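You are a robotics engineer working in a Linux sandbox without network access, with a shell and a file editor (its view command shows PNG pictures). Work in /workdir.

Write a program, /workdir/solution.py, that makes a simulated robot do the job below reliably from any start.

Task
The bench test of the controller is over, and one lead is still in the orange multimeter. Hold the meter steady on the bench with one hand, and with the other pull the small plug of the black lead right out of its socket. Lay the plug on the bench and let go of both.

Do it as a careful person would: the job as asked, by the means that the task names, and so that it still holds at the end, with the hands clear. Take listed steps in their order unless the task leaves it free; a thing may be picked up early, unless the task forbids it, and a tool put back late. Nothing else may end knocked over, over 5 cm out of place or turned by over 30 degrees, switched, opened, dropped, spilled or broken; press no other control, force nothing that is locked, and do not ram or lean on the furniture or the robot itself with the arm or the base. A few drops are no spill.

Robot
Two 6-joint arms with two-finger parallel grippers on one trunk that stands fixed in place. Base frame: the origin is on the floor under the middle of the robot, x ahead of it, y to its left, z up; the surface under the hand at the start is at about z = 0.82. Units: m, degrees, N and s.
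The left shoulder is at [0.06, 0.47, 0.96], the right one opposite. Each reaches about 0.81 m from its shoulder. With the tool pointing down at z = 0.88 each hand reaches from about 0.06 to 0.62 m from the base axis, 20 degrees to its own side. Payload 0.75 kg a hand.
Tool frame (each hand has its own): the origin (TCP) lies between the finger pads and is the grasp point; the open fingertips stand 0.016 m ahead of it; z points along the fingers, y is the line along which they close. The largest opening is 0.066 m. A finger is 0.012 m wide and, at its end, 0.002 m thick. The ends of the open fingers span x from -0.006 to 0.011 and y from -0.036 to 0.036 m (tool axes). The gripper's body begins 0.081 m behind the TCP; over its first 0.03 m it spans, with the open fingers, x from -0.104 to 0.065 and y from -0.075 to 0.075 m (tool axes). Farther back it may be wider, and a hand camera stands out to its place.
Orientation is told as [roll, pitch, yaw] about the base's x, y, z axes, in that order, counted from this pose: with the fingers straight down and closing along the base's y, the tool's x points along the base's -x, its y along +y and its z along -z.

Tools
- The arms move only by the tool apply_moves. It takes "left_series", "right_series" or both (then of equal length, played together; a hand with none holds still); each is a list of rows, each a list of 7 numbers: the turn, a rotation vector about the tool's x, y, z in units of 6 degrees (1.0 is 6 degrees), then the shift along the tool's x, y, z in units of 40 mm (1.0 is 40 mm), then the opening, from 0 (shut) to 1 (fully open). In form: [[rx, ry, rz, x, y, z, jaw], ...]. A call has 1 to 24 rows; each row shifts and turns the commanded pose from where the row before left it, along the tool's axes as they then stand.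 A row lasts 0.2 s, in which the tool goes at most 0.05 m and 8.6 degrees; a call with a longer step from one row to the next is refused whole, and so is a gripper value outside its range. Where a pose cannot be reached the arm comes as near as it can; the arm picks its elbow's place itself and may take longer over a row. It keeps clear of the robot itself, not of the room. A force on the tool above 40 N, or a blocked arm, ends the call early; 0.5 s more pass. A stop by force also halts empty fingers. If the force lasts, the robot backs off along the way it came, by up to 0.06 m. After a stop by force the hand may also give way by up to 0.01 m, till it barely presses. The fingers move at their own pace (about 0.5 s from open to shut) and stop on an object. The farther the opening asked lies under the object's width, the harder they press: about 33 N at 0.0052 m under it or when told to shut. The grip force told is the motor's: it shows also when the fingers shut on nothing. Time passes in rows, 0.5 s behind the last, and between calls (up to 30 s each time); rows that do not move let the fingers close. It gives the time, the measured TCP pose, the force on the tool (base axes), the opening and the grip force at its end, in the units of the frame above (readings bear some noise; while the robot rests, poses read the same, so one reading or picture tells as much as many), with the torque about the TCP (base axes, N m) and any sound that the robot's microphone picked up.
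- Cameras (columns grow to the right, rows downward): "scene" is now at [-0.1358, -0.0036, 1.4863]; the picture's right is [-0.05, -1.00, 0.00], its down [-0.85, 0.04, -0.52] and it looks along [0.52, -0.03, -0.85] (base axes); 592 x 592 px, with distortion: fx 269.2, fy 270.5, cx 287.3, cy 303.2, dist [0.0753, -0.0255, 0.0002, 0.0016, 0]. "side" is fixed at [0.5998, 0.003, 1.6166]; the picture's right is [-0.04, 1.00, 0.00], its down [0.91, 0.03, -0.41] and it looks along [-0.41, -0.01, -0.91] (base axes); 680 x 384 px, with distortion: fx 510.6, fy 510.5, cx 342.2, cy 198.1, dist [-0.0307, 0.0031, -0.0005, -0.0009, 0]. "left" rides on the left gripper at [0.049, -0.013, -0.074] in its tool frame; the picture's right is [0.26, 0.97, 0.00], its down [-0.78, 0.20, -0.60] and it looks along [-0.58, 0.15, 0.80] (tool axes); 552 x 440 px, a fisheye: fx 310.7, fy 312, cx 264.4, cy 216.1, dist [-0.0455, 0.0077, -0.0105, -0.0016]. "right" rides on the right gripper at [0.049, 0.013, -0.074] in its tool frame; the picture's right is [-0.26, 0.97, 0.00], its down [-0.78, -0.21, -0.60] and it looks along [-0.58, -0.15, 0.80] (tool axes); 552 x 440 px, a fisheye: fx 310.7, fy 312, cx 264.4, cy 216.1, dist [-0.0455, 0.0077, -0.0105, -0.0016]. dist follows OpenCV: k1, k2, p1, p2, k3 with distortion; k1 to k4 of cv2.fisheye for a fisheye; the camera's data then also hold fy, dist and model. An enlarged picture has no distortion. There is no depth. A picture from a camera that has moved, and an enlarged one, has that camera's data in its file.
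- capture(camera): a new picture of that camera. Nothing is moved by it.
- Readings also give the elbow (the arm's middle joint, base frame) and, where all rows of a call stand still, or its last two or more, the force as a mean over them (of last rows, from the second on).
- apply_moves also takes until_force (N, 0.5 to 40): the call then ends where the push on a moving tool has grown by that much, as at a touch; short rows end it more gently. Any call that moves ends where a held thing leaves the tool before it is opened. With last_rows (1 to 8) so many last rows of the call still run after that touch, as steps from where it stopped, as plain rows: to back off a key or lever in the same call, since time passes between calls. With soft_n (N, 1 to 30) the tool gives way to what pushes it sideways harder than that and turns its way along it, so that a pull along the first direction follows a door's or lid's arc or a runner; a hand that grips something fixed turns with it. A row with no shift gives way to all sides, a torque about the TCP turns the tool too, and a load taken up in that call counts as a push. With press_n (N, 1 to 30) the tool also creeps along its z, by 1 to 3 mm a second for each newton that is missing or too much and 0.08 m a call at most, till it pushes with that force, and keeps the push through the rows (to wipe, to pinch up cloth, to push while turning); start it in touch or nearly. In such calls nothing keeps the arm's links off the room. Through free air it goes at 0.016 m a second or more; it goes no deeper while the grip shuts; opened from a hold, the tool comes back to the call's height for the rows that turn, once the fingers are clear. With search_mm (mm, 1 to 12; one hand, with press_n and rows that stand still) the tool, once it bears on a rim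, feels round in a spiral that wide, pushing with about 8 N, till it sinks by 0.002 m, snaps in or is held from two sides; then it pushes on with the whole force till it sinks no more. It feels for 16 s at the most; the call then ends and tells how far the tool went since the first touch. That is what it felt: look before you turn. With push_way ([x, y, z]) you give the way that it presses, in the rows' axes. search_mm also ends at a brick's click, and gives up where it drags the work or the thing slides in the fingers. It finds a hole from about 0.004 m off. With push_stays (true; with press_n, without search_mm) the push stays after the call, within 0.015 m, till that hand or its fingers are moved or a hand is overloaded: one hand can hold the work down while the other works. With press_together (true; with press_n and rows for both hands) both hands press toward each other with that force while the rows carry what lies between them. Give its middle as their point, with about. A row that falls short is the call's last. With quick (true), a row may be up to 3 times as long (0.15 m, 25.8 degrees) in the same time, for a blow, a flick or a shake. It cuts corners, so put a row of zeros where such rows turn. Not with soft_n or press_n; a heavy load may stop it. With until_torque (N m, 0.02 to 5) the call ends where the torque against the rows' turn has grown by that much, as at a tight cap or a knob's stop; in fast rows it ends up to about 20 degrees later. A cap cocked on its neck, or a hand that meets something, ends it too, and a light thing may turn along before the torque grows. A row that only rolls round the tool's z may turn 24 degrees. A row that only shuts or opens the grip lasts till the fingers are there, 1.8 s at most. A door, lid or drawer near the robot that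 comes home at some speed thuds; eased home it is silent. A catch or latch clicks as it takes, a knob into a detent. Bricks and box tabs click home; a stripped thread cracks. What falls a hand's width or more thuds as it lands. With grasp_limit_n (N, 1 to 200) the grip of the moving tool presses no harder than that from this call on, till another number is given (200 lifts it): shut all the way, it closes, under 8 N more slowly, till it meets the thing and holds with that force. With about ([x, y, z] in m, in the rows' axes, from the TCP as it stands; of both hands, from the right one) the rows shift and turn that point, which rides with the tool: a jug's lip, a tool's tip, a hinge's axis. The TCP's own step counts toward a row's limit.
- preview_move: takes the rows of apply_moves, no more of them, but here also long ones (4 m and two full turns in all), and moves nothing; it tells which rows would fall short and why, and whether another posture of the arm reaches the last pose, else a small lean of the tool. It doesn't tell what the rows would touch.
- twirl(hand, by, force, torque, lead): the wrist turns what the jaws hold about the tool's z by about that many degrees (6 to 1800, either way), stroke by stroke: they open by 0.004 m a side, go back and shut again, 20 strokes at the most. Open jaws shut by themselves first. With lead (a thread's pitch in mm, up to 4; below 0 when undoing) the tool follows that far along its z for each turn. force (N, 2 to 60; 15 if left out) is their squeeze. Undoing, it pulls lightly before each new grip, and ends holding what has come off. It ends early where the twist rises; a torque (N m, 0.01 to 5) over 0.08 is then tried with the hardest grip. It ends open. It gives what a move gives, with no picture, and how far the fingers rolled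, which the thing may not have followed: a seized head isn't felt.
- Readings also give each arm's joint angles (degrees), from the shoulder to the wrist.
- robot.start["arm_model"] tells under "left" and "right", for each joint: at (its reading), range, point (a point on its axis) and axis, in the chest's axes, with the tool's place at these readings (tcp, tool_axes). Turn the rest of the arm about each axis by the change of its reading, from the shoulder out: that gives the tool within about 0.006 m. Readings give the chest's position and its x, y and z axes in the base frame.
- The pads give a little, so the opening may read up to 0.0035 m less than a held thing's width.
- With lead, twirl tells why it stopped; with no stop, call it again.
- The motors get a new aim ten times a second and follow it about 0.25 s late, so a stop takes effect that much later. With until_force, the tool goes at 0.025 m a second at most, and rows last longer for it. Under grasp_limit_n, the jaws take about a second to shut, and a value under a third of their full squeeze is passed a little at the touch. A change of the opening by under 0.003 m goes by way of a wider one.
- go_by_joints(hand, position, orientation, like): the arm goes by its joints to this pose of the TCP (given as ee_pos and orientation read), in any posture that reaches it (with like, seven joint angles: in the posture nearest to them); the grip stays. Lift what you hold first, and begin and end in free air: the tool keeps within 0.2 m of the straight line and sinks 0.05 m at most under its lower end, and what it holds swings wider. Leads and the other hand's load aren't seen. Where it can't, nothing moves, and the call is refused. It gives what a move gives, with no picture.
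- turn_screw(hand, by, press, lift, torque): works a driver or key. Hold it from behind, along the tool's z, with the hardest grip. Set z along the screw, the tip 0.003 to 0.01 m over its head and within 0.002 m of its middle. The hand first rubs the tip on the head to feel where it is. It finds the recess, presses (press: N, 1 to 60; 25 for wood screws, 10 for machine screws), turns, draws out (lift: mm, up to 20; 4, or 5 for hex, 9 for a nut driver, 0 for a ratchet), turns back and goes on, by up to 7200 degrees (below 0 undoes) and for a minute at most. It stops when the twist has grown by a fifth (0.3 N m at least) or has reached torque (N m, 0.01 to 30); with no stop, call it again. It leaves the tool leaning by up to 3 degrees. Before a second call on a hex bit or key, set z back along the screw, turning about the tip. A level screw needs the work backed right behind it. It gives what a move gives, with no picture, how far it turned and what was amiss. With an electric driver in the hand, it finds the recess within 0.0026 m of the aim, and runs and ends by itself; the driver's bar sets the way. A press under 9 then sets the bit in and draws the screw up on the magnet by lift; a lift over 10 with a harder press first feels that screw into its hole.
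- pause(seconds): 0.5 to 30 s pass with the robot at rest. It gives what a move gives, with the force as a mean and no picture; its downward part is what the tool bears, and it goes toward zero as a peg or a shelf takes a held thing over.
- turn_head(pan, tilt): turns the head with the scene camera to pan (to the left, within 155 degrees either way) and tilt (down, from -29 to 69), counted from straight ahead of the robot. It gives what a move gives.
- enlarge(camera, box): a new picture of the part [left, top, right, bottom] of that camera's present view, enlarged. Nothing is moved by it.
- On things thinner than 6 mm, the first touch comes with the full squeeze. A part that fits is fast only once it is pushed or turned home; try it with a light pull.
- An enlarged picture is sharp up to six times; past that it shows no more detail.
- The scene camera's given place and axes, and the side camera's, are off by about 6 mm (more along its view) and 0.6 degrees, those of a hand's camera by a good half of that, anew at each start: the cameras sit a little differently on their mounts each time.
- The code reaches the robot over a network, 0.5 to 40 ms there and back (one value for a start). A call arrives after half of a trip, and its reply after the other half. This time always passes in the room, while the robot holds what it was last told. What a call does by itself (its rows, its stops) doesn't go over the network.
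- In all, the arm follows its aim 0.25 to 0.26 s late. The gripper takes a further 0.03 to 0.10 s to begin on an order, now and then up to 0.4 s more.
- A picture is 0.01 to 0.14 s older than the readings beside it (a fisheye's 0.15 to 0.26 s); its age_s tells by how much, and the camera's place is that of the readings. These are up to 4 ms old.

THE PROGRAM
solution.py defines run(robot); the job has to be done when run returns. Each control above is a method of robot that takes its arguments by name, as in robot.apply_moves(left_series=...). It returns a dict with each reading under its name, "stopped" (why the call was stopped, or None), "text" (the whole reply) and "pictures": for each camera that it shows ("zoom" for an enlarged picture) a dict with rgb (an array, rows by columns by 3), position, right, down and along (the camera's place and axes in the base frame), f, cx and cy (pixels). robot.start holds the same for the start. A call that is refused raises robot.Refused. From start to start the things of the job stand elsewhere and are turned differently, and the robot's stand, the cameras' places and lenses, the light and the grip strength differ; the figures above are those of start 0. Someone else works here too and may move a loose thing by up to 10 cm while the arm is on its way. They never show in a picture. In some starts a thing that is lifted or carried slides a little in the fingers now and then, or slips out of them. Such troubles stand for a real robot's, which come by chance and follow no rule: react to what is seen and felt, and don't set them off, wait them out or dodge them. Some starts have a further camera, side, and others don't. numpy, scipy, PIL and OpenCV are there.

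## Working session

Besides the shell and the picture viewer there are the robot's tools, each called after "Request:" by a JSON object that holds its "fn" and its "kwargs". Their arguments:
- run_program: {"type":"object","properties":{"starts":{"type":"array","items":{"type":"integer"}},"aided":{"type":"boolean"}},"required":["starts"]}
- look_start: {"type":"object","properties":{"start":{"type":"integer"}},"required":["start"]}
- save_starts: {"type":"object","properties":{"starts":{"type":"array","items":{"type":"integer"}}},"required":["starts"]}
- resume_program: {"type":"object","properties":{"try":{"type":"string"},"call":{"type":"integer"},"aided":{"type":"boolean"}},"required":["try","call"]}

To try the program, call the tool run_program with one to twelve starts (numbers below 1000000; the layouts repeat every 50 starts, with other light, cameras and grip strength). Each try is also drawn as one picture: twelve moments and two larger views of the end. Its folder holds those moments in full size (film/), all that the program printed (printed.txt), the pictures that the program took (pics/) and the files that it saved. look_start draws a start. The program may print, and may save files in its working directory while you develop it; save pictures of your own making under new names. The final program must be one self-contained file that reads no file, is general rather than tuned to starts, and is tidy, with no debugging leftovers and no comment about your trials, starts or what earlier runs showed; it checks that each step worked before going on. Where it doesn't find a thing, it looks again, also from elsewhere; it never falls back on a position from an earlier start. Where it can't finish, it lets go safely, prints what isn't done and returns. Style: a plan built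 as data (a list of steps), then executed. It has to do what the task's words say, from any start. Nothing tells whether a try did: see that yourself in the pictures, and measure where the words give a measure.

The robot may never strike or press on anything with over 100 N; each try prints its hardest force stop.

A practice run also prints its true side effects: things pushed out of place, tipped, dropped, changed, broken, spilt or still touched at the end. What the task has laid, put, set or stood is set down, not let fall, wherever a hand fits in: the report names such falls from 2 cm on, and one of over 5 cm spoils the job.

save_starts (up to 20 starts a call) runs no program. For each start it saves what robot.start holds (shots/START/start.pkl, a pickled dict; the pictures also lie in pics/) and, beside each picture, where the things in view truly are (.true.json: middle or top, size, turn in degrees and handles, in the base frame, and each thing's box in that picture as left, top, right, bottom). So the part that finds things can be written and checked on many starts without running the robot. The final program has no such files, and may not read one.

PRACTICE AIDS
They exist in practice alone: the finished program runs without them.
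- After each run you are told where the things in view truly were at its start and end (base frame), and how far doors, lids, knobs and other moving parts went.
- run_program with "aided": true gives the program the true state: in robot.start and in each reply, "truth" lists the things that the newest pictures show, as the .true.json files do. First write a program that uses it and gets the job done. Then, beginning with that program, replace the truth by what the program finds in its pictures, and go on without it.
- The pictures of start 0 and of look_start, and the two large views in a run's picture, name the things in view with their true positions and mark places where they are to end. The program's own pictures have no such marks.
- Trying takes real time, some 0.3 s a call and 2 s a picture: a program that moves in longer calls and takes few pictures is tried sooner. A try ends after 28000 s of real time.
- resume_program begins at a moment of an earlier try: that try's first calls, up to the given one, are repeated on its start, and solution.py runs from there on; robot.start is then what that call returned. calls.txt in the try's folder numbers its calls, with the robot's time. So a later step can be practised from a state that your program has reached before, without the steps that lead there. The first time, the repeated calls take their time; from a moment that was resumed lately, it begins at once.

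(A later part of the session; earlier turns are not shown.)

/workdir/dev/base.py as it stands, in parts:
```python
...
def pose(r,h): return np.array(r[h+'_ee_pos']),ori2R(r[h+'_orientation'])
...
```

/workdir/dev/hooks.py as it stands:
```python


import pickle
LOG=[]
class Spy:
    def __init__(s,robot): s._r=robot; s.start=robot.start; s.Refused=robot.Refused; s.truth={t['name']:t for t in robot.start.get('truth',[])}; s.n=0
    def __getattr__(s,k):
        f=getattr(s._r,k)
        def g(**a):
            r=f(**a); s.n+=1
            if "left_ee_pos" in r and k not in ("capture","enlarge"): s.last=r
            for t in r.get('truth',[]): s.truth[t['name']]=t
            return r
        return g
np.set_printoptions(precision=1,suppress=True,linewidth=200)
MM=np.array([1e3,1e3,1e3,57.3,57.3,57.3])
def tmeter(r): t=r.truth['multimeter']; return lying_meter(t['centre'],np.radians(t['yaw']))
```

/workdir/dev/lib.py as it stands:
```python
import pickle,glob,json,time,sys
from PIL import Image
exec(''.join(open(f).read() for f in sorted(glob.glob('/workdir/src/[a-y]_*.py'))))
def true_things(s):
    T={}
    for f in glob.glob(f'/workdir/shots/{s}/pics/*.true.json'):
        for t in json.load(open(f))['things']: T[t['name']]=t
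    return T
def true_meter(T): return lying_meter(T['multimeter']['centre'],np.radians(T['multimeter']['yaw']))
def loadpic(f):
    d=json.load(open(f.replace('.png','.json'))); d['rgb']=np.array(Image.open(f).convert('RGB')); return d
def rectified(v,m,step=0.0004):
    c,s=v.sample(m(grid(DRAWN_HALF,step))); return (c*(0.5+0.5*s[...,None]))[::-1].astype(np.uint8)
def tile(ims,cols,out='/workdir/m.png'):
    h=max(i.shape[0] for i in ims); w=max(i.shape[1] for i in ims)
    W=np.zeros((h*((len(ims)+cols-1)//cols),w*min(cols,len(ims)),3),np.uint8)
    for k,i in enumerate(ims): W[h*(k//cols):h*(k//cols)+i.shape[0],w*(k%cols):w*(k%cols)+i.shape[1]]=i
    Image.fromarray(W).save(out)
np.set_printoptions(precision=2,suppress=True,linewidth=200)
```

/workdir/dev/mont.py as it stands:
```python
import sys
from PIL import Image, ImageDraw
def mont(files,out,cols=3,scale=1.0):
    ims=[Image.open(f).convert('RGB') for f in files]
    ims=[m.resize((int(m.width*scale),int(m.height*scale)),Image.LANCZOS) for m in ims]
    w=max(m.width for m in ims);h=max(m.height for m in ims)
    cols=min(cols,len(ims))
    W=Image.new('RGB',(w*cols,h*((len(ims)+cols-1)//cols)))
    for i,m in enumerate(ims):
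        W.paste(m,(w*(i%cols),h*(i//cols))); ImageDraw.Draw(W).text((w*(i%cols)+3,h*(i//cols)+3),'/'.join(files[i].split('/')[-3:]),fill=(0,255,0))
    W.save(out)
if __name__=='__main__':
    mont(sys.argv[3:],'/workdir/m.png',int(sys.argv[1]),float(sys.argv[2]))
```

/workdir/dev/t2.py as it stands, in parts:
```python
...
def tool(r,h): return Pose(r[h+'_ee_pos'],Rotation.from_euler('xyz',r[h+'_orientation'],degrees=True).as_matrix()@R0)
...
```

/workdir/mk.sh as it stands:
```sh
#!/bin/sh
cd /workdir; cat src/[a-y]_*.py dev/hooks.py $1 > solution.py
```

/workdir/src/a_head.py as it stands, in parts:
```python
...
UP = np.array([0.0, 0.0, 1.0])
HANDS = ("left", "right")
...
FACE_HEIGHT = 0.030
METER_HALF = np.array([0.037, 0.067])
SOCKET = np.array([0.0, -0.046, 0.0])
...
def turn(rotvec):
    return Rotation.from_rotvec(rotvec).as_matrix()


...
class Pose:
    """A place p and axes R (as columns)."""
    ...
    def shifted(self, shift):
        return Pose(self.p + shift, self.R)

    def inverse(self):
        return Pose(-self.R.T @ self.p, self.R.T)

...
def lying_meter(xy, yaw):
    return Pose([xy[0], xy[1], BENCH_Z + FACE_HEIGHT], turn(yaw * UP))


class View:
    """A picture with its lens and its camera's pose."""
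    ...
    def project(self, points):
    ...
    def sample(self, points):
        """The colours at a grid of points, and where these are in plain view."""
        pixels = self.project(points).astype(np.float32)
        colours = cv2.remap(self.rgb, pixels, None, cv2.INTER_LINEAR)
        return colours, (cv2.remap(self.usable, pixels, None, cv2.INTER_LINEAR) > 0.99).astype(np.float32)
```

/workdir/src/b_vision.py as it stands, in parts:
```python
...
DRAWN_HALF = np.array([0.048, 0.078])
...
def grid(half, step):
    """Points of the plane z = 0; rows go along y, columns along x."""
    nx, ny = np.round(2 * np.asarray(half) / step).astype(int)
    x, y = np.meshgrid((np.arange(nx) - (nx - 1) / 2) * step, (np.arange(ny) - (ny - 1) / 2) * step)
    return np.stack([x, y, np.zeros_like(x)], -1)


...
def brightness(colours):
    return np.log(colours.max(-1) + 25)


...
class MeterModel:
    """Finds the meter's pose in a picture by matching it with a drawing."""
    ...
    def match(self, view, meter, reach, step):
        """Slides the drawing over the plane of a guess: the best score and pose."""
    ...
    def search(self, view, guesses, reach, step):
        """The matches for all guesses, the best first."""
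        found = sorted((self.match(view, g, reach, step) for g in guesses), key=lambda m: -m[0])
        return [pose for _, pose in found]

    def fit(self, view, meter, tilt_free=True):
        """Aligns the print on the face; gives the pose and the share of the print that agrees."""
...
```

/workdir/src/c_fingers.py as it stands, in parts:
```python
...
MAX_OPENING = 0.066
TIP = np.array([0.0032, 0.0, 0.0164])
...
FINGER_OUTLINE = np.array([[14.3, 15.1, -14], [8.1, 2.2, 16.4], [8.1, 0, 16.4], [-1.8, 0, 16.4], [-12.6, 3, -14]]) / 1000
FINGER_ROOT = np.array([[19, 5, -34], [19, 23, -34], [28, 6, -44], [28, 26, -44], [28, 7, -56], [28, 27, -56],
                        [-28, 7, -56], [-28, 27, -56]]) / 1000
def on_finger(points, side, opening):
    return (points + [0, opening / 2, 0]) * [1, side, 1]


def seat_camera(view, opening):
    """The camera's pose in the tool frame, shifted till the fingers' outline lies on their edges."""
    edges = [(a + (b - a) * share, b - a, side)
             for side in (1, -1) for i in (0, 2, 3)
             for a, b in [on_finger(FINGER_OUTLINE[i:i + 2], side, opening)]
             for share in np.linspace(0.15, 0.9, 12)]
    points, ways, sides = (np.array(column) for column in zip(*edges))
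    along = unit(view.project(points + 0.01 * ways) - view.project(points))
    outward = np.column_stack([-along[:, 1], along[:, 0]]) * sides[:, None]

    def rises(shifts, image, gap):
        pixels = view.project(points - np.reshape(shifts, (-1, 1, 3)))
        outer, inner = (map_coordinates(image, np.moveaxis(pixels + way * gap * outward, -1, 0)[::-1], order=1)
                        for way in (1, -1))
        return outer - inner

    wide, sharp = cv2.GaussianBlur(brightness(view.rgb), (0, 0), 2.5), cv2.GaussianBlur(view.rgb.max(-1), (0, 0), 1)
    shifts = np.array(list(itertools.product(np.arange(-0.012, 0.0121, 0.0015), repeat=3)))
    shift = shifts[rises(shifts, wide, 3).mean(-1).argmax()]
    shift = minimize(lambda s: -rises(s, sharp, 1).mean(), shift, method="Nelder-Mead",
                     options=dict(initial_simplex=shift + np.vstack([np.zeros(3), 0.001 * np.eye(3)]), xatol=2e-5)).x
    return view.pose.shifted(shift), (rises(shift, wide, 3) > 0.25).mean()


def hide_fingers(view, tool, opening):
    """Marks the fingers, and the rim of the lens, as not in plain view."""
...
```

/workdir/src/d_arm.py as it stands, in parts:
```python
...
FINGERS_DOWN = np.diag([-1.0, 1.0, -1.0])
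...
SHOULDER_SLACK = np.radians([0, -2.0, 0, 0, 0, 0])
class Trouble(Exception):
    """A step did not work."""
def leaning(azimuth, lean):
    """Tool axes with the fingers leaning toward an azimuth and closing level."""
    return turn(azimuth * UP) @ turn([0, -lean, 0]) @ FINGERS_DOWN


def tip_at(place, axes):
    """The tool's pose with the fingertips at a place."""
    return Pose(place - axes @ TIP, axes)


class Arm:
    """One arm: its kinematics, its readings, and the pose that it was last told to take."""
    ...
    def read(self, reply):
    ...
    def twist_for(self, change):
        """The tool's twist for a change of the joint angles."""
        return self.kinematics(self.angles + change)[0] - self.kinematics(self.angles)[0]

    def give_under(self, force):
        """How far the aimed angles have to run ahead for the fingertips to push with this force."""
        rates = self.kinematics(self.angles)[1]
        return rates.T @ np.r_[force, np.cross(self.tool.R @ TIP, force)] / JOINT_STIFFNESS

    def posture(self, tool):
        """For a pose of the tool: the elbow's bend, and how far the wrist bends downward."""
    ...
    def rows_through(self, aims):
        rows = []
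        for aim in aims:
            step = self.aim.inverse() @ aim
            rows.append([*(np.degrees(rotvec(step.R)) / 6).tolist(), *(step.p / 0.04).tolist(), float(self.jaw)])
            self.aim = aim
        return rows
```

View /workdir/m.png

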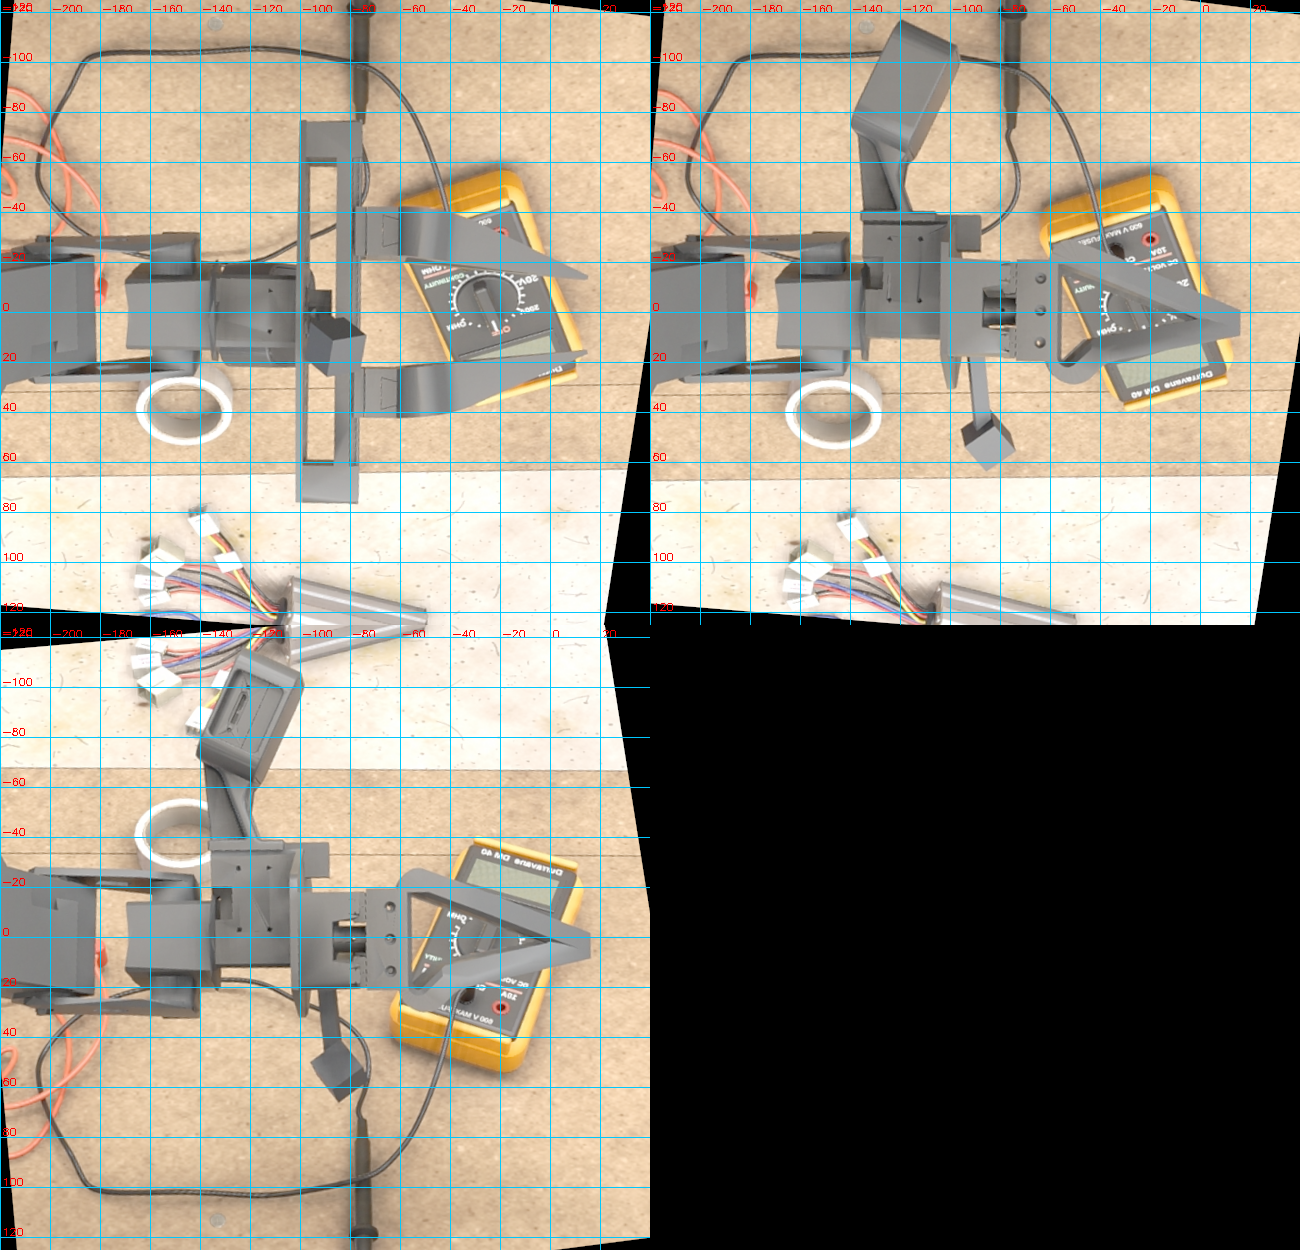

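```bash
cd /workdir; cat > src/e_rig.py <<'EOF'
class Rig:
    """The robot: both arms and the cameras."""

    def __init__(self, robot):
        self.robot = robot
        self.arms = [Arm(name, robot.start) for name in HANDS]
        self.mounts = {}

    def note(self, reply):
        for arm in self.arms:
            arm.read(reply)

    def play(self, twists, pace, rest=3):
        """Changes the arms' aims by these twists, all at once, at a pace in m a row, and lets them come to rest."""
        count = max(int(max(np.linalg.norm(t[:3]) / pace, np.linalg.norm(t[3:]) / min(4 * pace, 0.1))) + 1
                    for t in twists.values())
        shares = np.minimum(np.arange(1, count + rest + 1) / count, 1)
        paths = {arm: [arm.aim + twist * share for share in shares] for arm, twist in twists.items()}
        for first in range(0, len(shares), 24):
            reply = self.robot.apply_moves(**{arm.name + "_series": arm.rows_through(path[first:first + 24])
                                              for arm, path in paths.items()})
            self.note(reply)
            if reply["stopped"]:
                for arm in paths:
                    arm.aim = arm.tool
                return reply["stopped"]
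        return None

    def move(self, targets, pace=SLOW):
        """Takes tools straight toward these poses; each comes to rest within the slack of its joints."""
        for _ in range(3):
            stopped = self.play({arm: target - arm.tool for arm, target in targets.items()}, pace)
            if not stopped:
                return
            pace = SLOW / 2
        raise Trouble(stopped)

    def settle(self, arm, target, tolerance):
        """Moves till the fingertips are where they are meant to be."""
        for _ in range(14):
            self.move({arm: target})
            if np.linalg.norm(arm.tip - target(TIP)) < tolerance:
                return
            if np.linalg.norm(arm.aim.p - arm.tool.p) > 0.04:
                break
        raise Trouble(f"the {arm.name} hand does not get to its place")

    def strain(self, arm, change):
        """Runs the aimed joint angles ahead by this much."""
        stopped = self.play({arm: arm.twist_for(change)}, SLOW)
        if stopped:
            raise Trouble(stopped)

    def set_jaw(self, arm, opening):
        arm.jaw = opening / MAX_OPENING
        self.play({arm: np.zeros(6)}, SLOW, rest=5)

    def hand_view(self, arm):
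        """A picture from a hand's camera; the camera's seat is taken from the best sight of the fingers so far."""
        view = View(self.robot.capture(camera=arm.name)["pictures"][arm.name])
        mount, trust = self.mounts.get(arm, (None, -1))
        if trust < 0.95:
            view.pose = arm.tool.inverse() @ view.pose
            mount, trust = max((mount, trust), seat_camera(view, arm.opening), key=lambda seat: seat[1])
            self.mounts[arm] = mount, trust
        view.pose = arm.tool @ mount
        hide_fingers(view, arm.tool, arm.opening)
        return view

    def scene_view(self):
        return View(self.robot.capture(camera="scene")["pictures"]["scene"])

    def scene_zoom(self, scene, place, radius=0.17):
        """An enlarged picture of the bench round a place."""
        half = int(max(radius * scene.focal[0] / np.linalg.norm(place - scene.pose.p), 49))
        u, v = np.clip(scene.project(place), half, np.array(scene.rgb.shape[1::-1]) - half).astype(int).tolist()
        return View(self.robot.enlarge(camera="scene", box=[u - half, v - half, u + half, v + half])["pictures"]["zoom"])


EOF
sed -i 's/^SHOULDER_SLACK = .*/&\nSLOW, BRISK = 0.007, 0.022/' src/d_arm.py
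printf '\n\n' >> src/d_arm.py
cat > dev/t12.py <<'EOF'
from lib import *
M=MeterModel()
for s in range(45):
    d=pickle.load(open(f'/workdir/shots/{s}/start.pkl','rb')); tm=true_meter(true_things(s)); v=View(d['pictures']['scene']); t0=time.time()
    r=sorted((M.match(v,lying_meter([0.42,0.03],np.radians(a)),0.36,0.004) for a in range(0,360,10)),key=lambda m:-m[0])
    e=(r[0][1]-tm); other=[sc for sc,p in r if np.linalg.norm(p.p-tm.p)>0.06]
    print(s,'%.2f'%r[0][0],(e[:2]*1e3).round(),round(np.degrees(e[5])),'other %.2f'%(other+[0])[0],end=' | ' if s%3<2 else '\n')
print(time.time()-t0)
EOF
cd dev; python3 t12.py
```

```text
0 0.61 [ 3. -1.] -3 other 0.36 | 1 0.62 [-4.  2.] -2 other 0.34 | 2 0.58 [19. -1.] -1 other 0.34
3 0.59 [18. -5.] 3 other 0.33 | 4 0.49 [-7. -0.] 2 other 0.35 | 5 0.63 [-4.  6.] -3 other 0.31
6 0.63 [  1. -11.] -3 other 0.39 | 7 0.68 [-8. -1.] -1 other 0.27 | 8 0.69 [-16.   2.] -1 other 0.31
9 0.57 [ 1. -8.] -3 other 0.32 | 10 0.61 [3. 1.] -1 other 0.34 | 11 0.59 [ 21. -10.] 0 other 0.42
12 0.59 [ 1. 13.] -4 other 0.33 | 13 0.57 [  7. -11.] -2 other 0.36 | 14 0.63 [-6.  9.] -2 other 0.34
15 0.62 [15. -1.] 2 other 0.35 | 16 0.50 [-4. -4.] 4 other 0.31 | 17 0.62 [20.  6.] 0 other 0.31
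18 0.56 [ 5. -7.] 4 other 0.28 | 19 0.62 [-13.   6.] 2 other 0.34 | 20 0.64 [ 0. -4.] -3 other 0.44
21 0.67 [-9. -1.] -1 other 0.34 | 22 0.61 [-1.  5.] -3 other 0.35 | 23 0.62 [-9.  5.] -5 other 0.33
24 0.60 [5. 1.] 0 other 0.33 | 25 0.56 [ 4. -5.] -3 other 0.35 | 26 0.58 [  9. -14.] -4 other 0.35
27 0.59 [14. -4.] 3 other 0.41 | 28 0.61 [8. 5.] -2 other 0.34 | 29 0.62 [14.  6.] 2 other 0.37
30 0.64 [-1.  3.] 2 other 0.30 | 31 0.70 [ 3. 10.] 0 other 0.32 | 32 0.63 [-2. 11.] -4 other 0.29
33 0.64 [0. 5.] 2 other 0.33 | 34 0.57 [-16.   6.] -4 other 0.29 | 35 0.64 [-2.  8.] -1 other 0.39
36 0.64 [19.  4.] 1 other 0.30 | 37 0.61 [-6.  4.] -2 other 0.33 | 38 0.63 [8. 2.] 3 other 0.32
39 0.56 [17.  5.] -5 other 0.34 | 40 0.63 [ 8. -1.] 0 other 0.35 | 41 0.61 [6. 4.] 3 other 0.30
42 0.63 [-3. -2.] 1 other 0.35 | 43 0.65 [-2. 11.] 2 other 0.33 | 44 0.60 [2. 2.] 4 other 0.32
1.1538610458374023
```

```bash
cd /workdir; cat > src/f_plan.py <<'EOF'
# ---------------------------------------------------------------- choosing where the hands go
# Poses are planned in the meter's frame, so that each hand can follow the meter with its own camera.

DIAL = np.array([0.0, -0.007, 0.0])
PIN_DEPTH = 0.004
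GRIP_HEIGHT = 0.007
GRIP_DEPTH = 0.003
LIFT = 0.016
WIDE = 0.028
# The right hand as balls in its tool frame (x, y, z, radius), in mm.
FINGER_BALLS = np.array([(3, 1, 8, 8), (1, 6, -10, 14), (1, 13, -32, 20), (2, 17, -55, 26), (0, 17, -72, 20)]) / 1000
BODY_BALLS = np.array([*((0, y, -92, 22) for y in (-62, -37, -12, 12, 37, 62)),
                       *((x, y, z, 19) for x, z in ((-97, -115), (-79, -123)) for y in (-10, 10)),
                       (53, 13, -86, 14), (-50, 0, -128, 20), (-10, 0, -120, 36), (0, 0, -155, 36), (0, 0, -195, 40)]) / 1000
RADII = np.r_[BODY_BALLS[:, 3], FINGER_BALLS[:, 3], FINGER_BALLS[:, 3]]
FINGER_EDGES = np.linspace(FINGER_OUTLINE[[1, 2, 3]], [*FINGER_ROOT[[1, 0]], FINGER_OUTLINE[4]], 12).reshape(-1, 3)
PRESS_POINTS = np.array([(x, y, 0) for y in (22, 34) for x in (0, -10, 10, -20, 20)]) / 1000


def balls(arm, tool, opening):
    return tool(np.vstack([BODY_BALLS[:, :3] * [1, -arm.side, 1], on_fingers(FINGER_BALLS[:, :3], opening)]))


def hand_gaps(these, those):
    """The gap between each of these hands and each of those, given as arrays of balls."""
    those = np.reshape(those, (-1, 3))
    return np.array([(cdist(hand, those) - RADII[:, None]).min(0).reshape(-1, len(RADII)) - RADII for hand in these]).min(-1)


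def outside(sideways, upward):
    """The distance from a body, given how far a point lies beyond its side and above its top."""
    return np.hypot(np.maximum(sideways, 0), np.maximum(upward, 0)) + np.minimum(np.maximum(sideways, upward), 0)


def from_case(points):
    return outside(*np.moveaxis(np.abs(points[..., :2]) - METER_HALF, -1, 0))


def room_for(arm, tool, opening, on_face):
    """The least gap from the fingers to the dial or the case, and from the hand's body to the meter or the bench."""
    def gaps(points, with_case):
        dial = outside(np.linalg.norm((points - DIAL)[:, :2], axis=1) - 0.017, points[:, 2] - 0.010)
        return np.minimum(dial, outside(from_case(points), points[:, 2] - 0.002)) if with_case else dial

    body = balls(arm, tool, opening)[:len(BODY_BALLS)]
    return (gaps(tool(on_fingers(FINGER_EDGES, opening)), not on_face).min(),
            (np.minimum(gaps(body, True), body[:, 2] + FACE_HEIGHT) - BODY_BALLS[:, 3]).min())


def short_of(value, wanted, least):
    """A cost: 0 from the wanted value on, 1 at the least that will do, and steep beyond that."""
    share = np.maximum((wanted - value) / (wanted - least), 0)
    return share ** 2 + 30 * np.maximum(share - 1, 0)


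def pose_cost(arm, meter, tool, opening, on_face=True):
    bend, wrist = np.degrees(arm.posture(meter @ tool))
    finger_room, body_room = room_for(arm, tool, opening, on_face)
    return (2 * short_of(bend, 60, 32) + short_of(wrist, 25, 4)
            + short_of(finger_room, 0.010 if on_face else 0.020, 0.005) + short_of(body_room, 0.025, 0.008))


def stances(arm, meter, place):
    """Ways for a hand to come at a place: the tool's axes, their lean, and a cost for reaching round."""
    way = place - meter.inverse()(arm.shoulder)
    return [(leaning(np.arctan2(way[1], way[0]) + np.radians(swing), np.radians(lean)), lean, (swing / 45) ** 2)
            for swing in range(-56, 57, 7) for lean in range(14, 63, 4)]


def heading(axes):
    """The level direction in which the fingers lean."""
    return np.cross(axes[:, 1], UP)


def backed_off(tool, height):
    """The pose at this height on a hand's way in."""
    return tool.shifted(height * (UP - 0.6 * heading(tool.R)))


def grips(arm, meter):
    """Poses with the plug between the fingertips and the lead running along their gap, with their costs."""
    for axes, lean, cost in stances(arm, meter, SOCKET):
        tool = tip_at(SOCKET + GRIP_HEIGHT * UP + GRIP_DEPTH * heading(axes), axes)
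        lead_to_jaws = np.degrees(np.arccos(min(abs(axes[1, 1]), 1)))
        yield cost + short_of(lead_to_jaws, 78, 35) + short_of(-lean, -26, -54) + pose_cost(arm, meter, tool, WIDE), tool


def presses(arm, meter, clear):
    """Poses with the shut fingertips on the face, with their costs: there the pull has little leverage, and no lead lies."""
    for point, share in zip(PRESS_POINTS, clear):
        leverage = ((METER_HALF - SOCKET[:2] * np.sign(point[:2])) / (METER_HALF - np.abs(point[:2]))).max()
        point_cost = 0.5 * leverage + 10 * abs(point[0]) + 3 * (1 - share)
        for axes, lean, cost in stances(arm, meter, point):
            tool = Pose(point - axes @ FINGER_OUTLINE[2], axes)
            yield point_cost + cost + 0.5 * short_of(-lean, -35, -62) + pose_cost(arm, meter, tool, 0), tool


def cheapest(options, count):
    costs, tools = zip(*sorted(options, key=lambda option: option[0])[:count])
    return np.array(costs), tools


def crowding(holder, presses, puller, grips):
    """The cost of each pair of poses for how near the hands come, also while the plug's hand rises."""
    pressing = [balls(holder, tool, 0) for tool in presses]
    gripping = np.array([balls(puller, tool, WIDE) for tool in grips])
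    gaps = np.min([hand_gaps(pressing, gripping + height * UP) for height in (0, 0.022, 0.045)], axis=0)
    return 2 * short_of(gaps, 0.038, 0.014)


def best_pair(holder, puller, meter, clear):
    """The cheapest press and grip that leave room between the hands."""
    press_costs, press_tools = cheapest(presses(holder, meter, clear), 500)
    grip_costs, grip_tools = cheapest(grips(puller, meter), 80)
    costs = press_costs[:, None] + grip_costs + crowding(holder, press_tools, puller, grip_tools)
    i, j = np.unravel_index(costs.argmin(), costs.shape)
    return costs[i, j], holder, puller, press_tools[i], grip_tools[j]


def best_resting_pose(holder, puller, meter, press, grip, spots, free):
    """The pose that sets the held plug on bare bench near the socket, clear of the meter and the other hand."""
    def options():
        for spot, radius in zip(spots, free):
            tool = grip.shifted(spot - SOCKET + PIN_DEPTH * UP)
            yield (2 * short_of(radius, 0.035, 0.010) + short_of(from_case(spot), 0.045, 0.020)
                   + 12 * np.linalg.norm(spot - SOCKET) + pose_cost(puller, meter, tool, WIDE, on_face=False)), tool

    costs, tools = cheapest(options(), 200)
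    halfway = [tool.shifted((grip.p - tool.p) * [0.5, 0.5, 1]) for tool in tools]
    return tools[np.argmin(costs + sum(crowding(holder, [press], puller, way)[0] for way in (tools, halfway)))]


EOF
python3 - <<'EOF'
p='/workdir/src/c_fingers.py'; s=open(p).read()
s=s.replace('''def seat_camera''','''def on_fingers(points, opening):
    return np.vstack([on_finger(points, side, opening) for side in (1, -1)])


def seat_camera''')
open(p,'w').write(s)
p='/workdir/src/b_vision.py'; s=open(p).read()
s=s.rstrip('\n')+'''

    def locate(self, view, guess, reach, yaws, tilt_free=True):
        """The best fit within this reach of a guess, and turned from it by one of these angles."""
        guesses = [Pose(guess.p, guess.R @ turn(np.radians(yaw) * UP)) for yaw in yaws]
        fits = [self.fit(view, match, tilt_free) for match in self.search(view, guesses, reach, 0.002)[:2]]
        return max(fits, key=lambda fit: fit[1])

    def clear_of_lead(self, view, meter, places):
        """For places on the face: 1 where no lead runs near, down to 0 where one does."""
        step = 0.001
        points = grid(DRAWN_HALF, step)
        shade = brightness(view.sample(meter(points))[0])
        trough = cv2.morphologyEx(cv2.erode(shade, np.ones((3, 3))), cv2.MORPH_BLACKHAT, np.ones((9, 9)))
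        drawn = cv2.morphologyEx(cv2.erode(brightness(self.drawn(step)), np.ones((3, 3))), cv2.MORPH_BLACKHAT, np.ones((9, 9)))
        dark = (trough - cv2.dilate(drawn, np.ones((3, 3))) > 0.25) & (np.hypot(points[..., 0], points[..., 1] + 0.007) > 0.021)
        return [1 - min(dark[np.linalg.norm(points - place, axis=-1) < 0.008].sum() / 25, 1) for place in places]


def bare_bench(view, meter):
    """Spots of the bench round the plug's end of the meter, and how far each is from anything that lies there."""
    step = 0.001
    points = grid([0.15, 0.12], step) + SOCKET - FACE_HEIGHT * UP
    colours, seen = view.sample(meter(points))
    tones = np.log(cv2.GaussianBlur(colours, (0, 0), 1.5) + 10)
    tones -= np.median(tones[(seen > 0) & (from_case(points) > 0.02)], axis=0)
    light = tones.mean(-1)
    bare = (seen > 0) & (np.abs(light) < 0.42) & (np.abs(tones - light[..., None]).max(-1) < 0.15) & (from_case(points) > 0)
    free = cv2.distanceTransform(np.pad(bare, 1).astype(np.uint8), cv2.DIST_L2, 5)[1:-1, 1:-1] * step
    spots, free = points[::8, ::8].reshape(-1, 3), free[::8, ::8].ravel()
    wanted = (spots[:, 1] < -0.02) & (from_case(spots) > 0.02)
    return spots[wanted], free[wanted]


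'''
open(p,'w').write(s)
EOF
cat > src/g_job.py <<'EOF'
# ---------------------------------------------------------------- the job

HOVER = 0.06
HOLD_FORCE = 16.0


class Job:
    """The steps of the job, and what they know."""

    def __init__(self, robot):
        self.rig = Rig(robot)
        self.model = MeterModel()

    def park(self):
        for arm in self.rig.arms:
            arm.jaw = 1.0
        self.rig.move({arm: Pose([0.27, 0.30 * arm.side, 1.04], FINGERS_DOWN) for arm in self.rig.arms}, BRISK)

    def look(self, arm, reach=0.008):
        """Follows the meter with a hand's camera."""
        view, before = self.rig.hand_view(arm), self.seen[arm]
        meter, quality = self.model.locate(view, before, reach, [0] if reach < 0.01 else [-8, -4, 0, 4, 8])
        if quality < 0.2 or np.linalg.norm(meter.p - before.p) > reach + 0.005:
            raise Trouble(f"the {arm.name} camera does not see the meter where it was")
        self.seen[arm] = meter
        return quality

    def reach(self, arm, pose):
        self.rig.move({arm: self.seen[arm] @ pose})

    def tip_miss(self, arm, pose):
        return self.seen[arm].inverse()(arm.tip) - pose(TIP)

    def home_in(self, arm, pose, tolerance):
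        """Moves and looks in turn till the fingertips are at their place."""
        for _ in range(5):
            self.rig.settle(arm, self.seen[arm] @ pose, tolerance)
            self.look(arm)
            if np.linalg.norm(self.tip_miss(arm, pose)) < tolerance:
                return
        raise Trouble(f"the {arm.name} hand does not come to rest at its place")

    def find_meter(self):
        self.park()
        for pan in (None, 0, 20, -20):
            if pan is not None:
                self.rig.robot.turn_head(pan=pan, tilt=50)
            scene = self.rig.scene_view()
            guesses = [lying_meter([0.42, 0.03], np.radians(yaw)) for yaw in range(0, 360, 10)]
            guess = self.model.search(scene, guesses, 0.36, 0.004)[0]
            self.zoom = self.rig.scene_zoom(scene, guess(SOCKET))
            self.meter, quality = self.model.locate(self.zoom, guess, 0.02, [-5, 0, 5, 175, 180, 185], tilt_free=False)
            if quality > 0.35:
                self.rig.seat_cameras()
                return
        raise Trouble("the meter is not to be seen")

    def choose_places(self):
        clear = self.model.clear_of_lead(self.zoom, self.meter, PRESS_POINTS)
        pairs = [best_pair(*arms, self.meter, clear) for arms in itertools.permutations(self.rig.arms)]
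        cost, self.holder, self.puller, self.press, self.grip = min(pairs, key=lambda pair: pair[0])
        if cost > 25:
            raise Trouble("the hands cannot both get at the meter")
        self.rest = best_resting_pose(self.holder, self.puller, self.meter, self.press, self.grip,
                                      *bare_bench(self.zoom, self.meter))

    def hover(self):
        poses = {self.holder: self.press, self.puller: self.grip}
        self.seen = {arm: self.meter for arm in poses}
        self.holder.jaw, self.puller.jaw = 0.0, WIDE / MAX_OPENING
        self.rig.move({arm: self.meter @ backed_off(pose, HOVER + 0.03) for arm, pose in poses.items()}, BRISK)
        self.rig.move({arm: self.meter @ backed_off(pose, HOVER) for arm, pose in poses.items()})
        for arm in poses:
            self.look(arm, reach=0.03)

    def hold_meter(self):
        arm = self.holder
        self.reach(arm, backed_off(self.press, 0.035))
        self.look(arm)
        self.home_in(arm, backed_off(self.press, 0.014), 0.003)
        self.reach(arm, self.press.shifted(-0.003 * UP))
        self.rig.strain(arm, arm.give_under(-HOLD_FORCE * UP))
        if np.linalg.norm(self.tip_miss(arm, self.press)) > 0.007:
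            raise Trouble("the fingers do not bear on the meter's face")

    def grip_plug(self):
        arm = self.puller
        self.look(arm)
        self.reach(arm, backed_off(self.grip, 0.035))
        self.look(arm)
        self.home_in(arm, backed_off(self.grip, 0.017), 0.0025)
        self.home_in(arm, self.grip, 0.0025)
        self.rig.set_jaw(arm, 0)
        self.check_held()

    def check_held(self):
        if not 0.004 < self.puller.opening < 0.014:
            raise Trouble("the plug is not between the fingers")

    def pull_plug(self):
        arm = self.puller
        start = arm.tip
        self.rig.strain(arm, SHOULDER_SLACK)
        for _ in range(12):
            self.rig.strain(arm, arm.give_under(2 * UP))
            self.check_held()
            if arm.tip[2] - start[2] > 0.012:
                break
        self.look(arm)
        if self.tip_miss(arm, self.grip)[2] < 0.009:
            raise Trouble("the plug does not come out")

    def lay_plug(self):
        arm = self.puller
        height = self.grip.p[2] + max(self.tip_miss(arm, self.grip)[2], LIFT) - self.rest.p[2]
        self.reach(arm, self.rest.shifted(height * UP))
        self.check_held()
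        self.rig.settle(arm, self.seen[arm] @ self.rest.shifted(0.015 * UP), 0.004)
        self.reach(arm, self.rest.shifted(-0.002 * UP))
        self.check_held()

    def let_go(self):
        self.rig.set_jaw(self.puller, WIDE)
        self.rig.strain(self.puller, SHOULDER_SLACK)
        self.reach(self.puller, backed_off(self.rest, 0.05))
        self.rig.strain(self.holder, self.holder.give_under(HOLD_FORCE * UP) + SHOULDER_SLACK)
        self.reach(self.holder, backed_off(self.press, 0.04))
        self.rig.move({self.holder: self.meter @ backed_off(self.press, 0.1), self.puller: self.meter @ backed_off(self.rest, 0.12)}, BRISK)
        self.park()

    def check_result(self):
        self.rig.scene_zoom(self.rig.scene_view(), self.meter(self.rest(TIP)), 0.1)


PLAN = [("find the meter", Job.find_meter), ("choose the places for the hands", Job.choose_places),
        ("bring both hands over the meter", Job.hover), ("hold the meter", Job.hold_meter),
        ("grip the plug", Job.grip_plug), ("pull the plug out", Job.pull_plug),
        ("lay the plug on the bench", Job.lay_plug), ("let go of both", Job.let_go), ("check the result", Job.check_result)]


EOF
python3 - <<'EOF'
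p='/workdir/src/e_rig.py'; s=open(p).read()
s=s.replace('''    def scene_view(self):''','''    def seat_cameras(self):
        for arm in self.arms:
            self.hand_view(arm)

    def scene_view(self):''')
open(p,'w').write(s)
EOF
cat > dev/r1.py <<'EOF'
def run(robot):
    robot=Spy(robot); job=Job(robot); rig=job.rig
    ol,op=job.look,rig.play
    def look(arm,**k):
        b=job.seen[arm]
        q=ol(arm,**k); m=job.seen[arm]
        print('   look',arm.name[0],'q %.2f'%q,'d',(m-b)*MM,'tip',m.inverse()(arm.tip)*1e3); return q
    def play(tw,*a,**k):
        r=op(tw,*a,**k)
        for x in tw: print('   play',x.name[0],'tip',x.tip*1e3,'lag',(x.aim-x.tool)[:3]*1e3,'F',x.force.round(),'w %.1f'%(x.opening*1e3),r or '')
        return r
    job.look=look; rig.play=play
    for name,f in PLAN:
        print(name); f(job)
        t=robot.truth
        if t: print('   truth meter',np.array(t['multimeter']['centre'])*1e3,t['multimeter']['yaw'],'plug',np.array(t.get('black test lead plug',{}).get('centre',[0]))*1e3)
        if name.startswith('choose'):
            for n,T in (('press',job.press),('grip',job.grip),('rest',job.rest)): print('  ',n,T(TIP)*1e3,'lean',np.degrees(np.arccos(-T.R[2,2])).round(),'az',np.degrees(np.arctan2(T.R[1,2],T.R[0,2])).round())
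            print('   holder',job.holder.name,{a.name:round(v[1],2) for a,v in rig.mounts.items()})
EOF
./mk.sh dev/r1.py; python3 -c "import solution"
```

```text
(no output)
```

Request:
{"fn": "run_program", "kwargs": {"starts": [14], "aided": true}}

```text
start 14: the program crashed; ended at 42 s after 29 calls; force stops 0; side effects: multimeter is still touched; black test plug is still touched; black test lead is still touched; picture: runs/018_start14/film.png
truly, at the start (base frame, m): multimeter middle [0.479, 0.032, 0.836], turned -28.0 degrees; black test lead plug middle [0.458, -0.009, 0.857], turned -28.0 degrees; black test probe middle [0.26, -0.09, 0.826], turned -90.0 degrees; black test lead middle [0.436, -0.152, 0.835]; red test lead plug middle [0.41, -0.231, 0.831], turned -90.0 degrees; red test lead middle [0.339, -0.261, 0.828]; meter dial middle [0.476, 0.026, 0.856], turned to -0.0 degrees (shut 0.0, open -100.0); red test probe middle [0.281, -0.31, 0.826], turned -92.0 degrees; double-sided tape roll middle [0.5, -0.19, 0.828], turned -90.0 degrees; throttle knob middle [0.593, 0.32, 0.86], turned to 0.0 degrees (shut 0.0, open 230.0); test throttle box middle [0.59, 0.335, 0.834], turned -90.0 degrees; throttle lead middle [0.628, 0.248, 0.827]; power lock switch middle [0.593, 0.369, 0.853], turned to -13.0 degrees (shut -13.0, open 13.0); throttle connector middle [0.606, -0.185, 0.825], turned -68.0 degrees; spare blue output wire middle [0.68, 0.214, 0.828]; blue spade socket middle [0.675, 0.146, 0.826], turned 0.0 degrees
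truly, at the end (base frame, m): multimeter middle [0.479, 0.033, 0.836], turned -28.0 degrees; black test lead plug middle [0.464, -0.001, 0.875], turned -18.0 degrees; meter dial middle [0.475, 0.027, 0.856], turned to -0.0 degrees (shut 0.0, open -100.0); black test lead middle [0.44, -0.149, 0.84]; double-sided tape roll middle [0.5, -0.19, 0.828], turned -90.0 degrees; blue spade socket middle [0.675, 0.146, 0.826], turned 0.0 degrees; black test probe middle [0.26, -0.09, 0.826], turned -90.0 degrees; yellow spade socket middle [0.705, 0.146, 0.826], turned 0.0 degrees; red test lead plug middle [0.41, -0.231, 0.831], turned -90.0 degrees; throttle lead middle [0.628, 0.248, 0.827]; throttle connector middle [0.606, -0.185, 0.825], turned -68.0 degrees; black throttle wire end middle [0.624, -0.173, 0.825]; red throttle wire end middle [0.625, -0.176, 0.825]; yellow throttle wire end middle [0.626, -0.179, 0.825]; spare blue output wire middle [0.68, 0.214, 0.828]; wire name flag middle [0.643, -0.171, 0.827], turned -67.0 degrees
truly, parts that move: meter dial turns from 0 (shut) to -100 (open) degrees: -0 at the start, -0 to -0 on the way, -0 at the end; throttle knob turns from 0 (shut) to 230 (open) degrees: 0 at the start, 0 to 0 on the way, 0 at the end; power lock switch turns from -13 (shut) to 13 (open) degrees: -13 at the start, -13 to -13 on the way, -13 at the end
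[-26.9  41.1  55.1]
   look r q 0.64 d [ 6.8 -7.5  4.   0.8  0.4 -3.7] tip [ -6.3 -76.2  63.9]
   truth meter [479.  32. 836.] -28.0 plug [458.  -9. 857.]
hold the meter
   play l tip [492.7  61.3 896.8] lag [ 1.4 -1.3 -3.6] F [-9.  8.  3.] w 0.0 
   look l q 0.74 d [ 0.3  1.  -0.5 -0.1 -0.   0. ] tip [-4.4 28.2 39. ]
   play l tip [501.3  53.6 874.3] lag [ 0.  -2.7 -2.9] F [-12.  11.   2.] w 0.0 
   look l q 0.70 d [ 0.6  1.3 -0.4  0.   0.1  0.1] tip [ 6.8 24.8 16.8]
   play l tip [506.6  43.8 860.9] lag [-1.8 -1.1 -5.8] F [-14.  11.   5.] w 0.0 
   play l tip [506.2  44.1 860.3] lag [-20.2  11.9 -52.7] F [ 8. -8. 18.] w 0.0 
   truth meter [479.  32. 836.] -28.0 plug [458.  -9. 857.]
grip the plug
   look r q 0.52 d [ 0.  -0.3  0.2 -0.1  0.  -0.3] tip [ -6.2 -74.1  64.5]
   play r tip [445.7 -23.9 894.9] lag [ 1.9  2.4 -4. ] F [-11. -13.   2.] w 28.0 
   look r q 0.48 d [-0.2  1.  -0.3  0.3 -0.1  0.1] tip [ -1.3 -66.5  41.7]
   play r tip [453.2 -12.2 876.6] lag [ 1.6  2.1 -3.3] F [-12. -13.   3.] w 28.0 
   look r q 0.39 d [ 0.2 -0.  -0.3 -0.  -0.1 -0.4] tip [ -0.3 -52.9  23.7]
   play r tip [459.2  -4.3 860.8] lag [ 1.2  2.7 -4. ] F [-12. -14.   3.] w 28.0 
   look r q 0.21 d [-0.2 -0.  -0.1  0.  -0.  -0.3] tip [  1.3 -43.1   7.9]
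   play r tip [459.1  -3.4 861.3] lag [ 1.3  1.8 -4.5] F [-11. -11.   6.] w 7.8 
   truth meter [479.  32. 836.] -28.0 plug [457.  -8. 857.]
pull the plug out
   play r tip [458.8  -3.1 861.5] lag [ 3.3  3.4 16.4] F [ 3.  2. -5.] w 7.8 
   play r tip [458.7  -2.9 861.6] lag [ 5.5  5.1 22.9] F [-11. -11.  -9.] w 7.8 
   play r tip [458.9  -2.6 862. ] lag [ 7.4  6.7 29. ] F [-8. -8. -9.] w 7.8 
   play r tip [459.1  -1.5 862.8] lag [ 9.3  7.6 34.7] F [ -9.  -9. -10.] w 7.7 
   play r tip [466.2   6.3 879.7] lag [ 4.7  2.2 24.8] F [-8. -8. -9.] w 7.4 
Traceback (most recent call last):
  File "solution.py", line 798, in run
    print(name); f(job)
                 ~^^^^^
  File "solution.py", line 736, in pull_plug
    self.look(arm)
    ~~~~~~~~~^^^^^
  File "solution.py", line 790, in look
    q=ol(arm,**k); m=job.seen[arm]
  File "solution.py", line 651, in look
    raise Trouble(f"the {arm.name} camera does not see the meter where it was")
<run_path>.Trouble: the right camera does not see the meter where it was
```

```bash
cd /workdir/dev; head -20 ../runs/018_start14/printed.txt; python3 mont.py 3 0.8 $(ls ../runs/018_start14/pics/*_right.png | tail -6)
```

```text
find the meter
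   play l tip [ 267.9  298.8 1022.5] lag [-1.1  1.2  1.1] F [ 8. -8.  2.] w 65.9 
   play r tip [ 267.  -298.6 1020.7] lag [-0.3 -1.4  2.9] F [10. 10.  6.] w 66.1 
   truth meter [479.  32. 836.] -28.0 plug [458.  -9. 857.]
choose the places for the hands
   truth meter [479.  32. 836.] -28.0 plug [458.  -9. 857.]
   press [13.3 20.   3. ] lean 38.0 az -31.0
   grip [  0.3 -43.    7. ] lean 42.0 az 84.0
   rest [ 90.8 -50.5 -19. ] lean 42.0 az 84.0
   holder left {'left': np.float64(1.0), 'right': np.float64(1.0)}
bring both hands over the meter
   play l tip [462.4 101.3 947.4] lag [ 2.8 -2.7 -3.3] F [-11.   8.   0.] w 0.0 
   play r tip [421.6 -45.5 953.5] lag [ 3.5  0.4 -3.6] F [-10. -10.   0.] w 28.0 
   play l tip [477.8  82.1 912.7] lag [ 0.9 -2.6 -3. ] F [-10.   9.   1.] w 0.0 
   play r tip [436.9 -30.7 917.3] lag [ 1.9  2.4 -3.9] F [-11. -13.   1.] w 28.0 
   look l q 0.76 d [ 9.4 -9.6 10.3 -3.3  2.2  3. ] tip [-26.9  41.1  55.1]
   look r q 0.64 d [ 6.8 -7.5  4.   0.8  0.4 -3.7] tip [ -6.3 -76.2  63.9]
   truth meter [479.  32. 836.] -28.0 plug [458.  -9. 857.]
hold the meter
   play l tip [492.7  61.3 896.8] lag [ 1.4 -1.3 -3.6] F [-9.  8.  3.] w 0.0 
```

View /workdir/m.png

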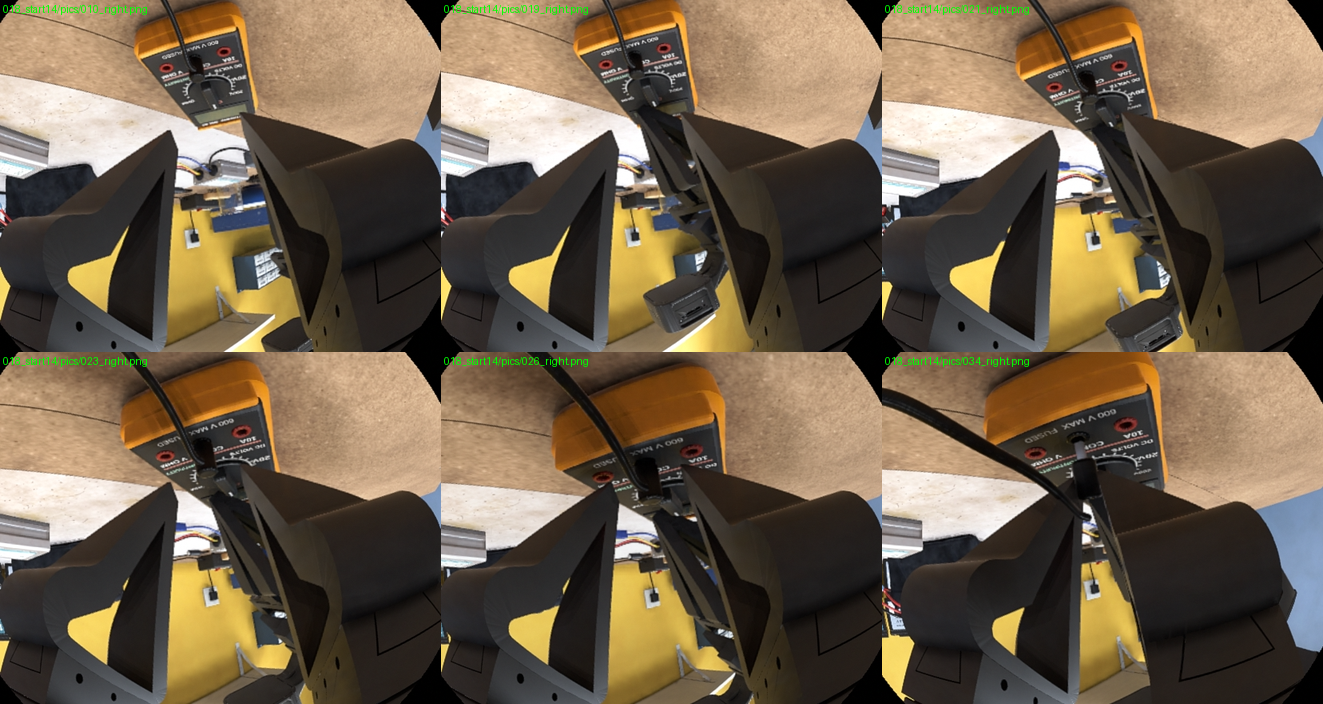

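```bash
cd /workdir/dev; cat > t13.py <<'EOF'
from lib import *
f=sorted(glob.glob('/workdir/runs/018*/pics/*_right.png'))[-1]; im=np.array(Image.open(f).convert('RGB'))
a=cv2.resize(((im[40:240,150:350]/255)**0.6*255).astype(np.uint8),None,fx=4,fy=4,interpolation=cv2.INTER_CUBIC)
b=np.array(Image.open(sorted(glob.glob('/workdir/runs/018*/film/*.png'))[-1]).convert('RGB'))
tile([a],1)
T=true_things(14); print(T['black test lead plug'],T['red test lead plug'],T['meter dial'])
EOF
python3 t13.py
```

```text
{'name': 'black test lead plug', 'centre': [0.458, -0.009, 0.857], 'size': [0.01, 0.01, 0.022], 'yaw': -28.0, 'tilt': 0, 'foot_top_z': [0.846, 0.868], 'box': [21, 141, 36, 158]} {'name': 'red test lead plug', 'centre': [0.41, -0.231, 0.831], 'size': [0.01, 0.01, 0.022], 'yaw': -90.0, 'tilt': 5, 'foot_top_z': [0.82, 0.843]} {'name': 'meter dial', 'centre': [0.476, 0.026, 0.856], 'handles': [[0.476, 0.026, 0.859]], 'moves': 'turns', 'axis': [0.0, 0.0, -1.0], 'pivot': [0.476, 0.026, 0.852], 'now': -0.0, 'shut_open': [0.0, -100.0], 'box': [48, 148, 62, 155]}
```

View /workdir/m.png

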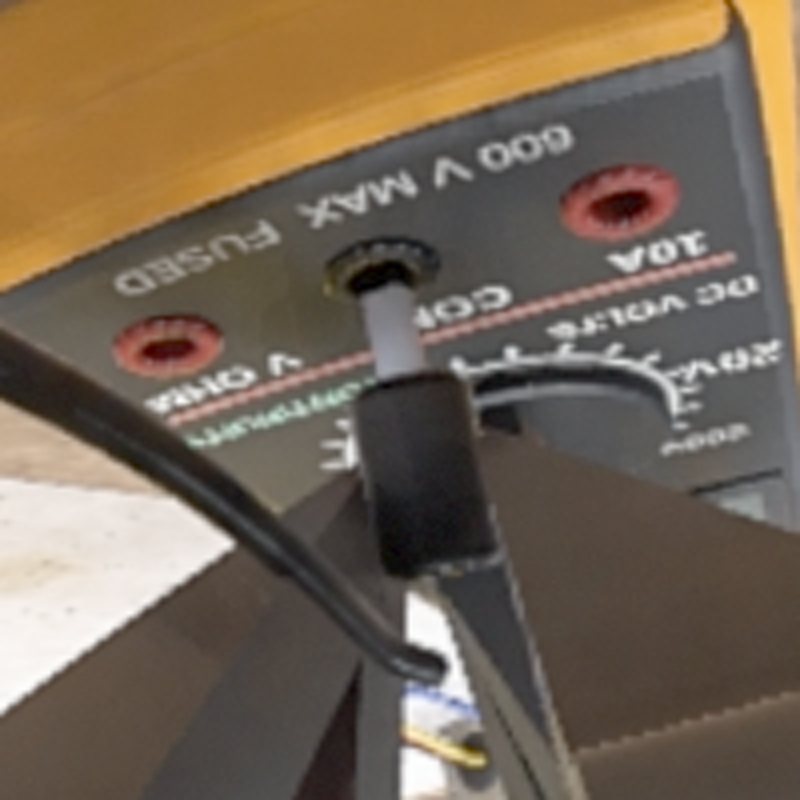

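```bash
cd /workdir; python3 - <<'EOF'
p='/workdir/src/g_job.py'; s=open(p).read()
a=s.index('    def look(self'); b=s.index('    def reach(self')
s=s[:a]+'''    def glance(self, arm, reach=0.006):
        """Follows the meter with a hand's camera; tells whether enough of it was seen near its last place."""
        view, before = self.rig.hand_view(arm), self.seen[arm]
        meter, quality = self.model.locate(view, before, reach, [0] if reach < 0.01 else [-8, -4, 0, 4, 8])
        self.q = quality
        found = quality > 0.25 and np.linalg.norm(meter.p - before.p) < 1.3 * reach
        if found:
            self.seen[arm] = meter
        return found

    def look(self, arm, reach=0.006):
        if not self.glance(arm, reach):
            raise Trouble(f"the {arm.name} camera does not see the meter where it was")

'''+s[b:]
s=s.replace('''tolerance)
            self.look(arm)''','''tolerance)
            self.glance(arm)''')
s=s.replace('''        self.look(arm)
        if self.tip_miss(arm, self.grip)[2] < 0.009:''','''        self.rig.set_jaw(arm, 0)
        self.glance(arm)
        if self.tip_miss(arm, self.grip)[2] < 0.009:''')
open(p,'w').write(s)
p='/workdir/dev/r1.py'; s=open(p).read()
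s=s.replace('job.look','job.glance').replace("def look(arm,**k)","def look(arm,*a,**k)").replace("ol(arm,**k)","ol(arm,*a,**k)").replace("'q %.2f'%q","'q %.2f'%job.q,q")
s=s.replace("        print(name); f(job)","        print(name); f(job)\n        if name.startswith('lay'): robot.capture(camera=job.puller.name)")
open(p,'w').write(s)
EOF
./mk.sh dev/r1.py
```

```text
(no output)
```

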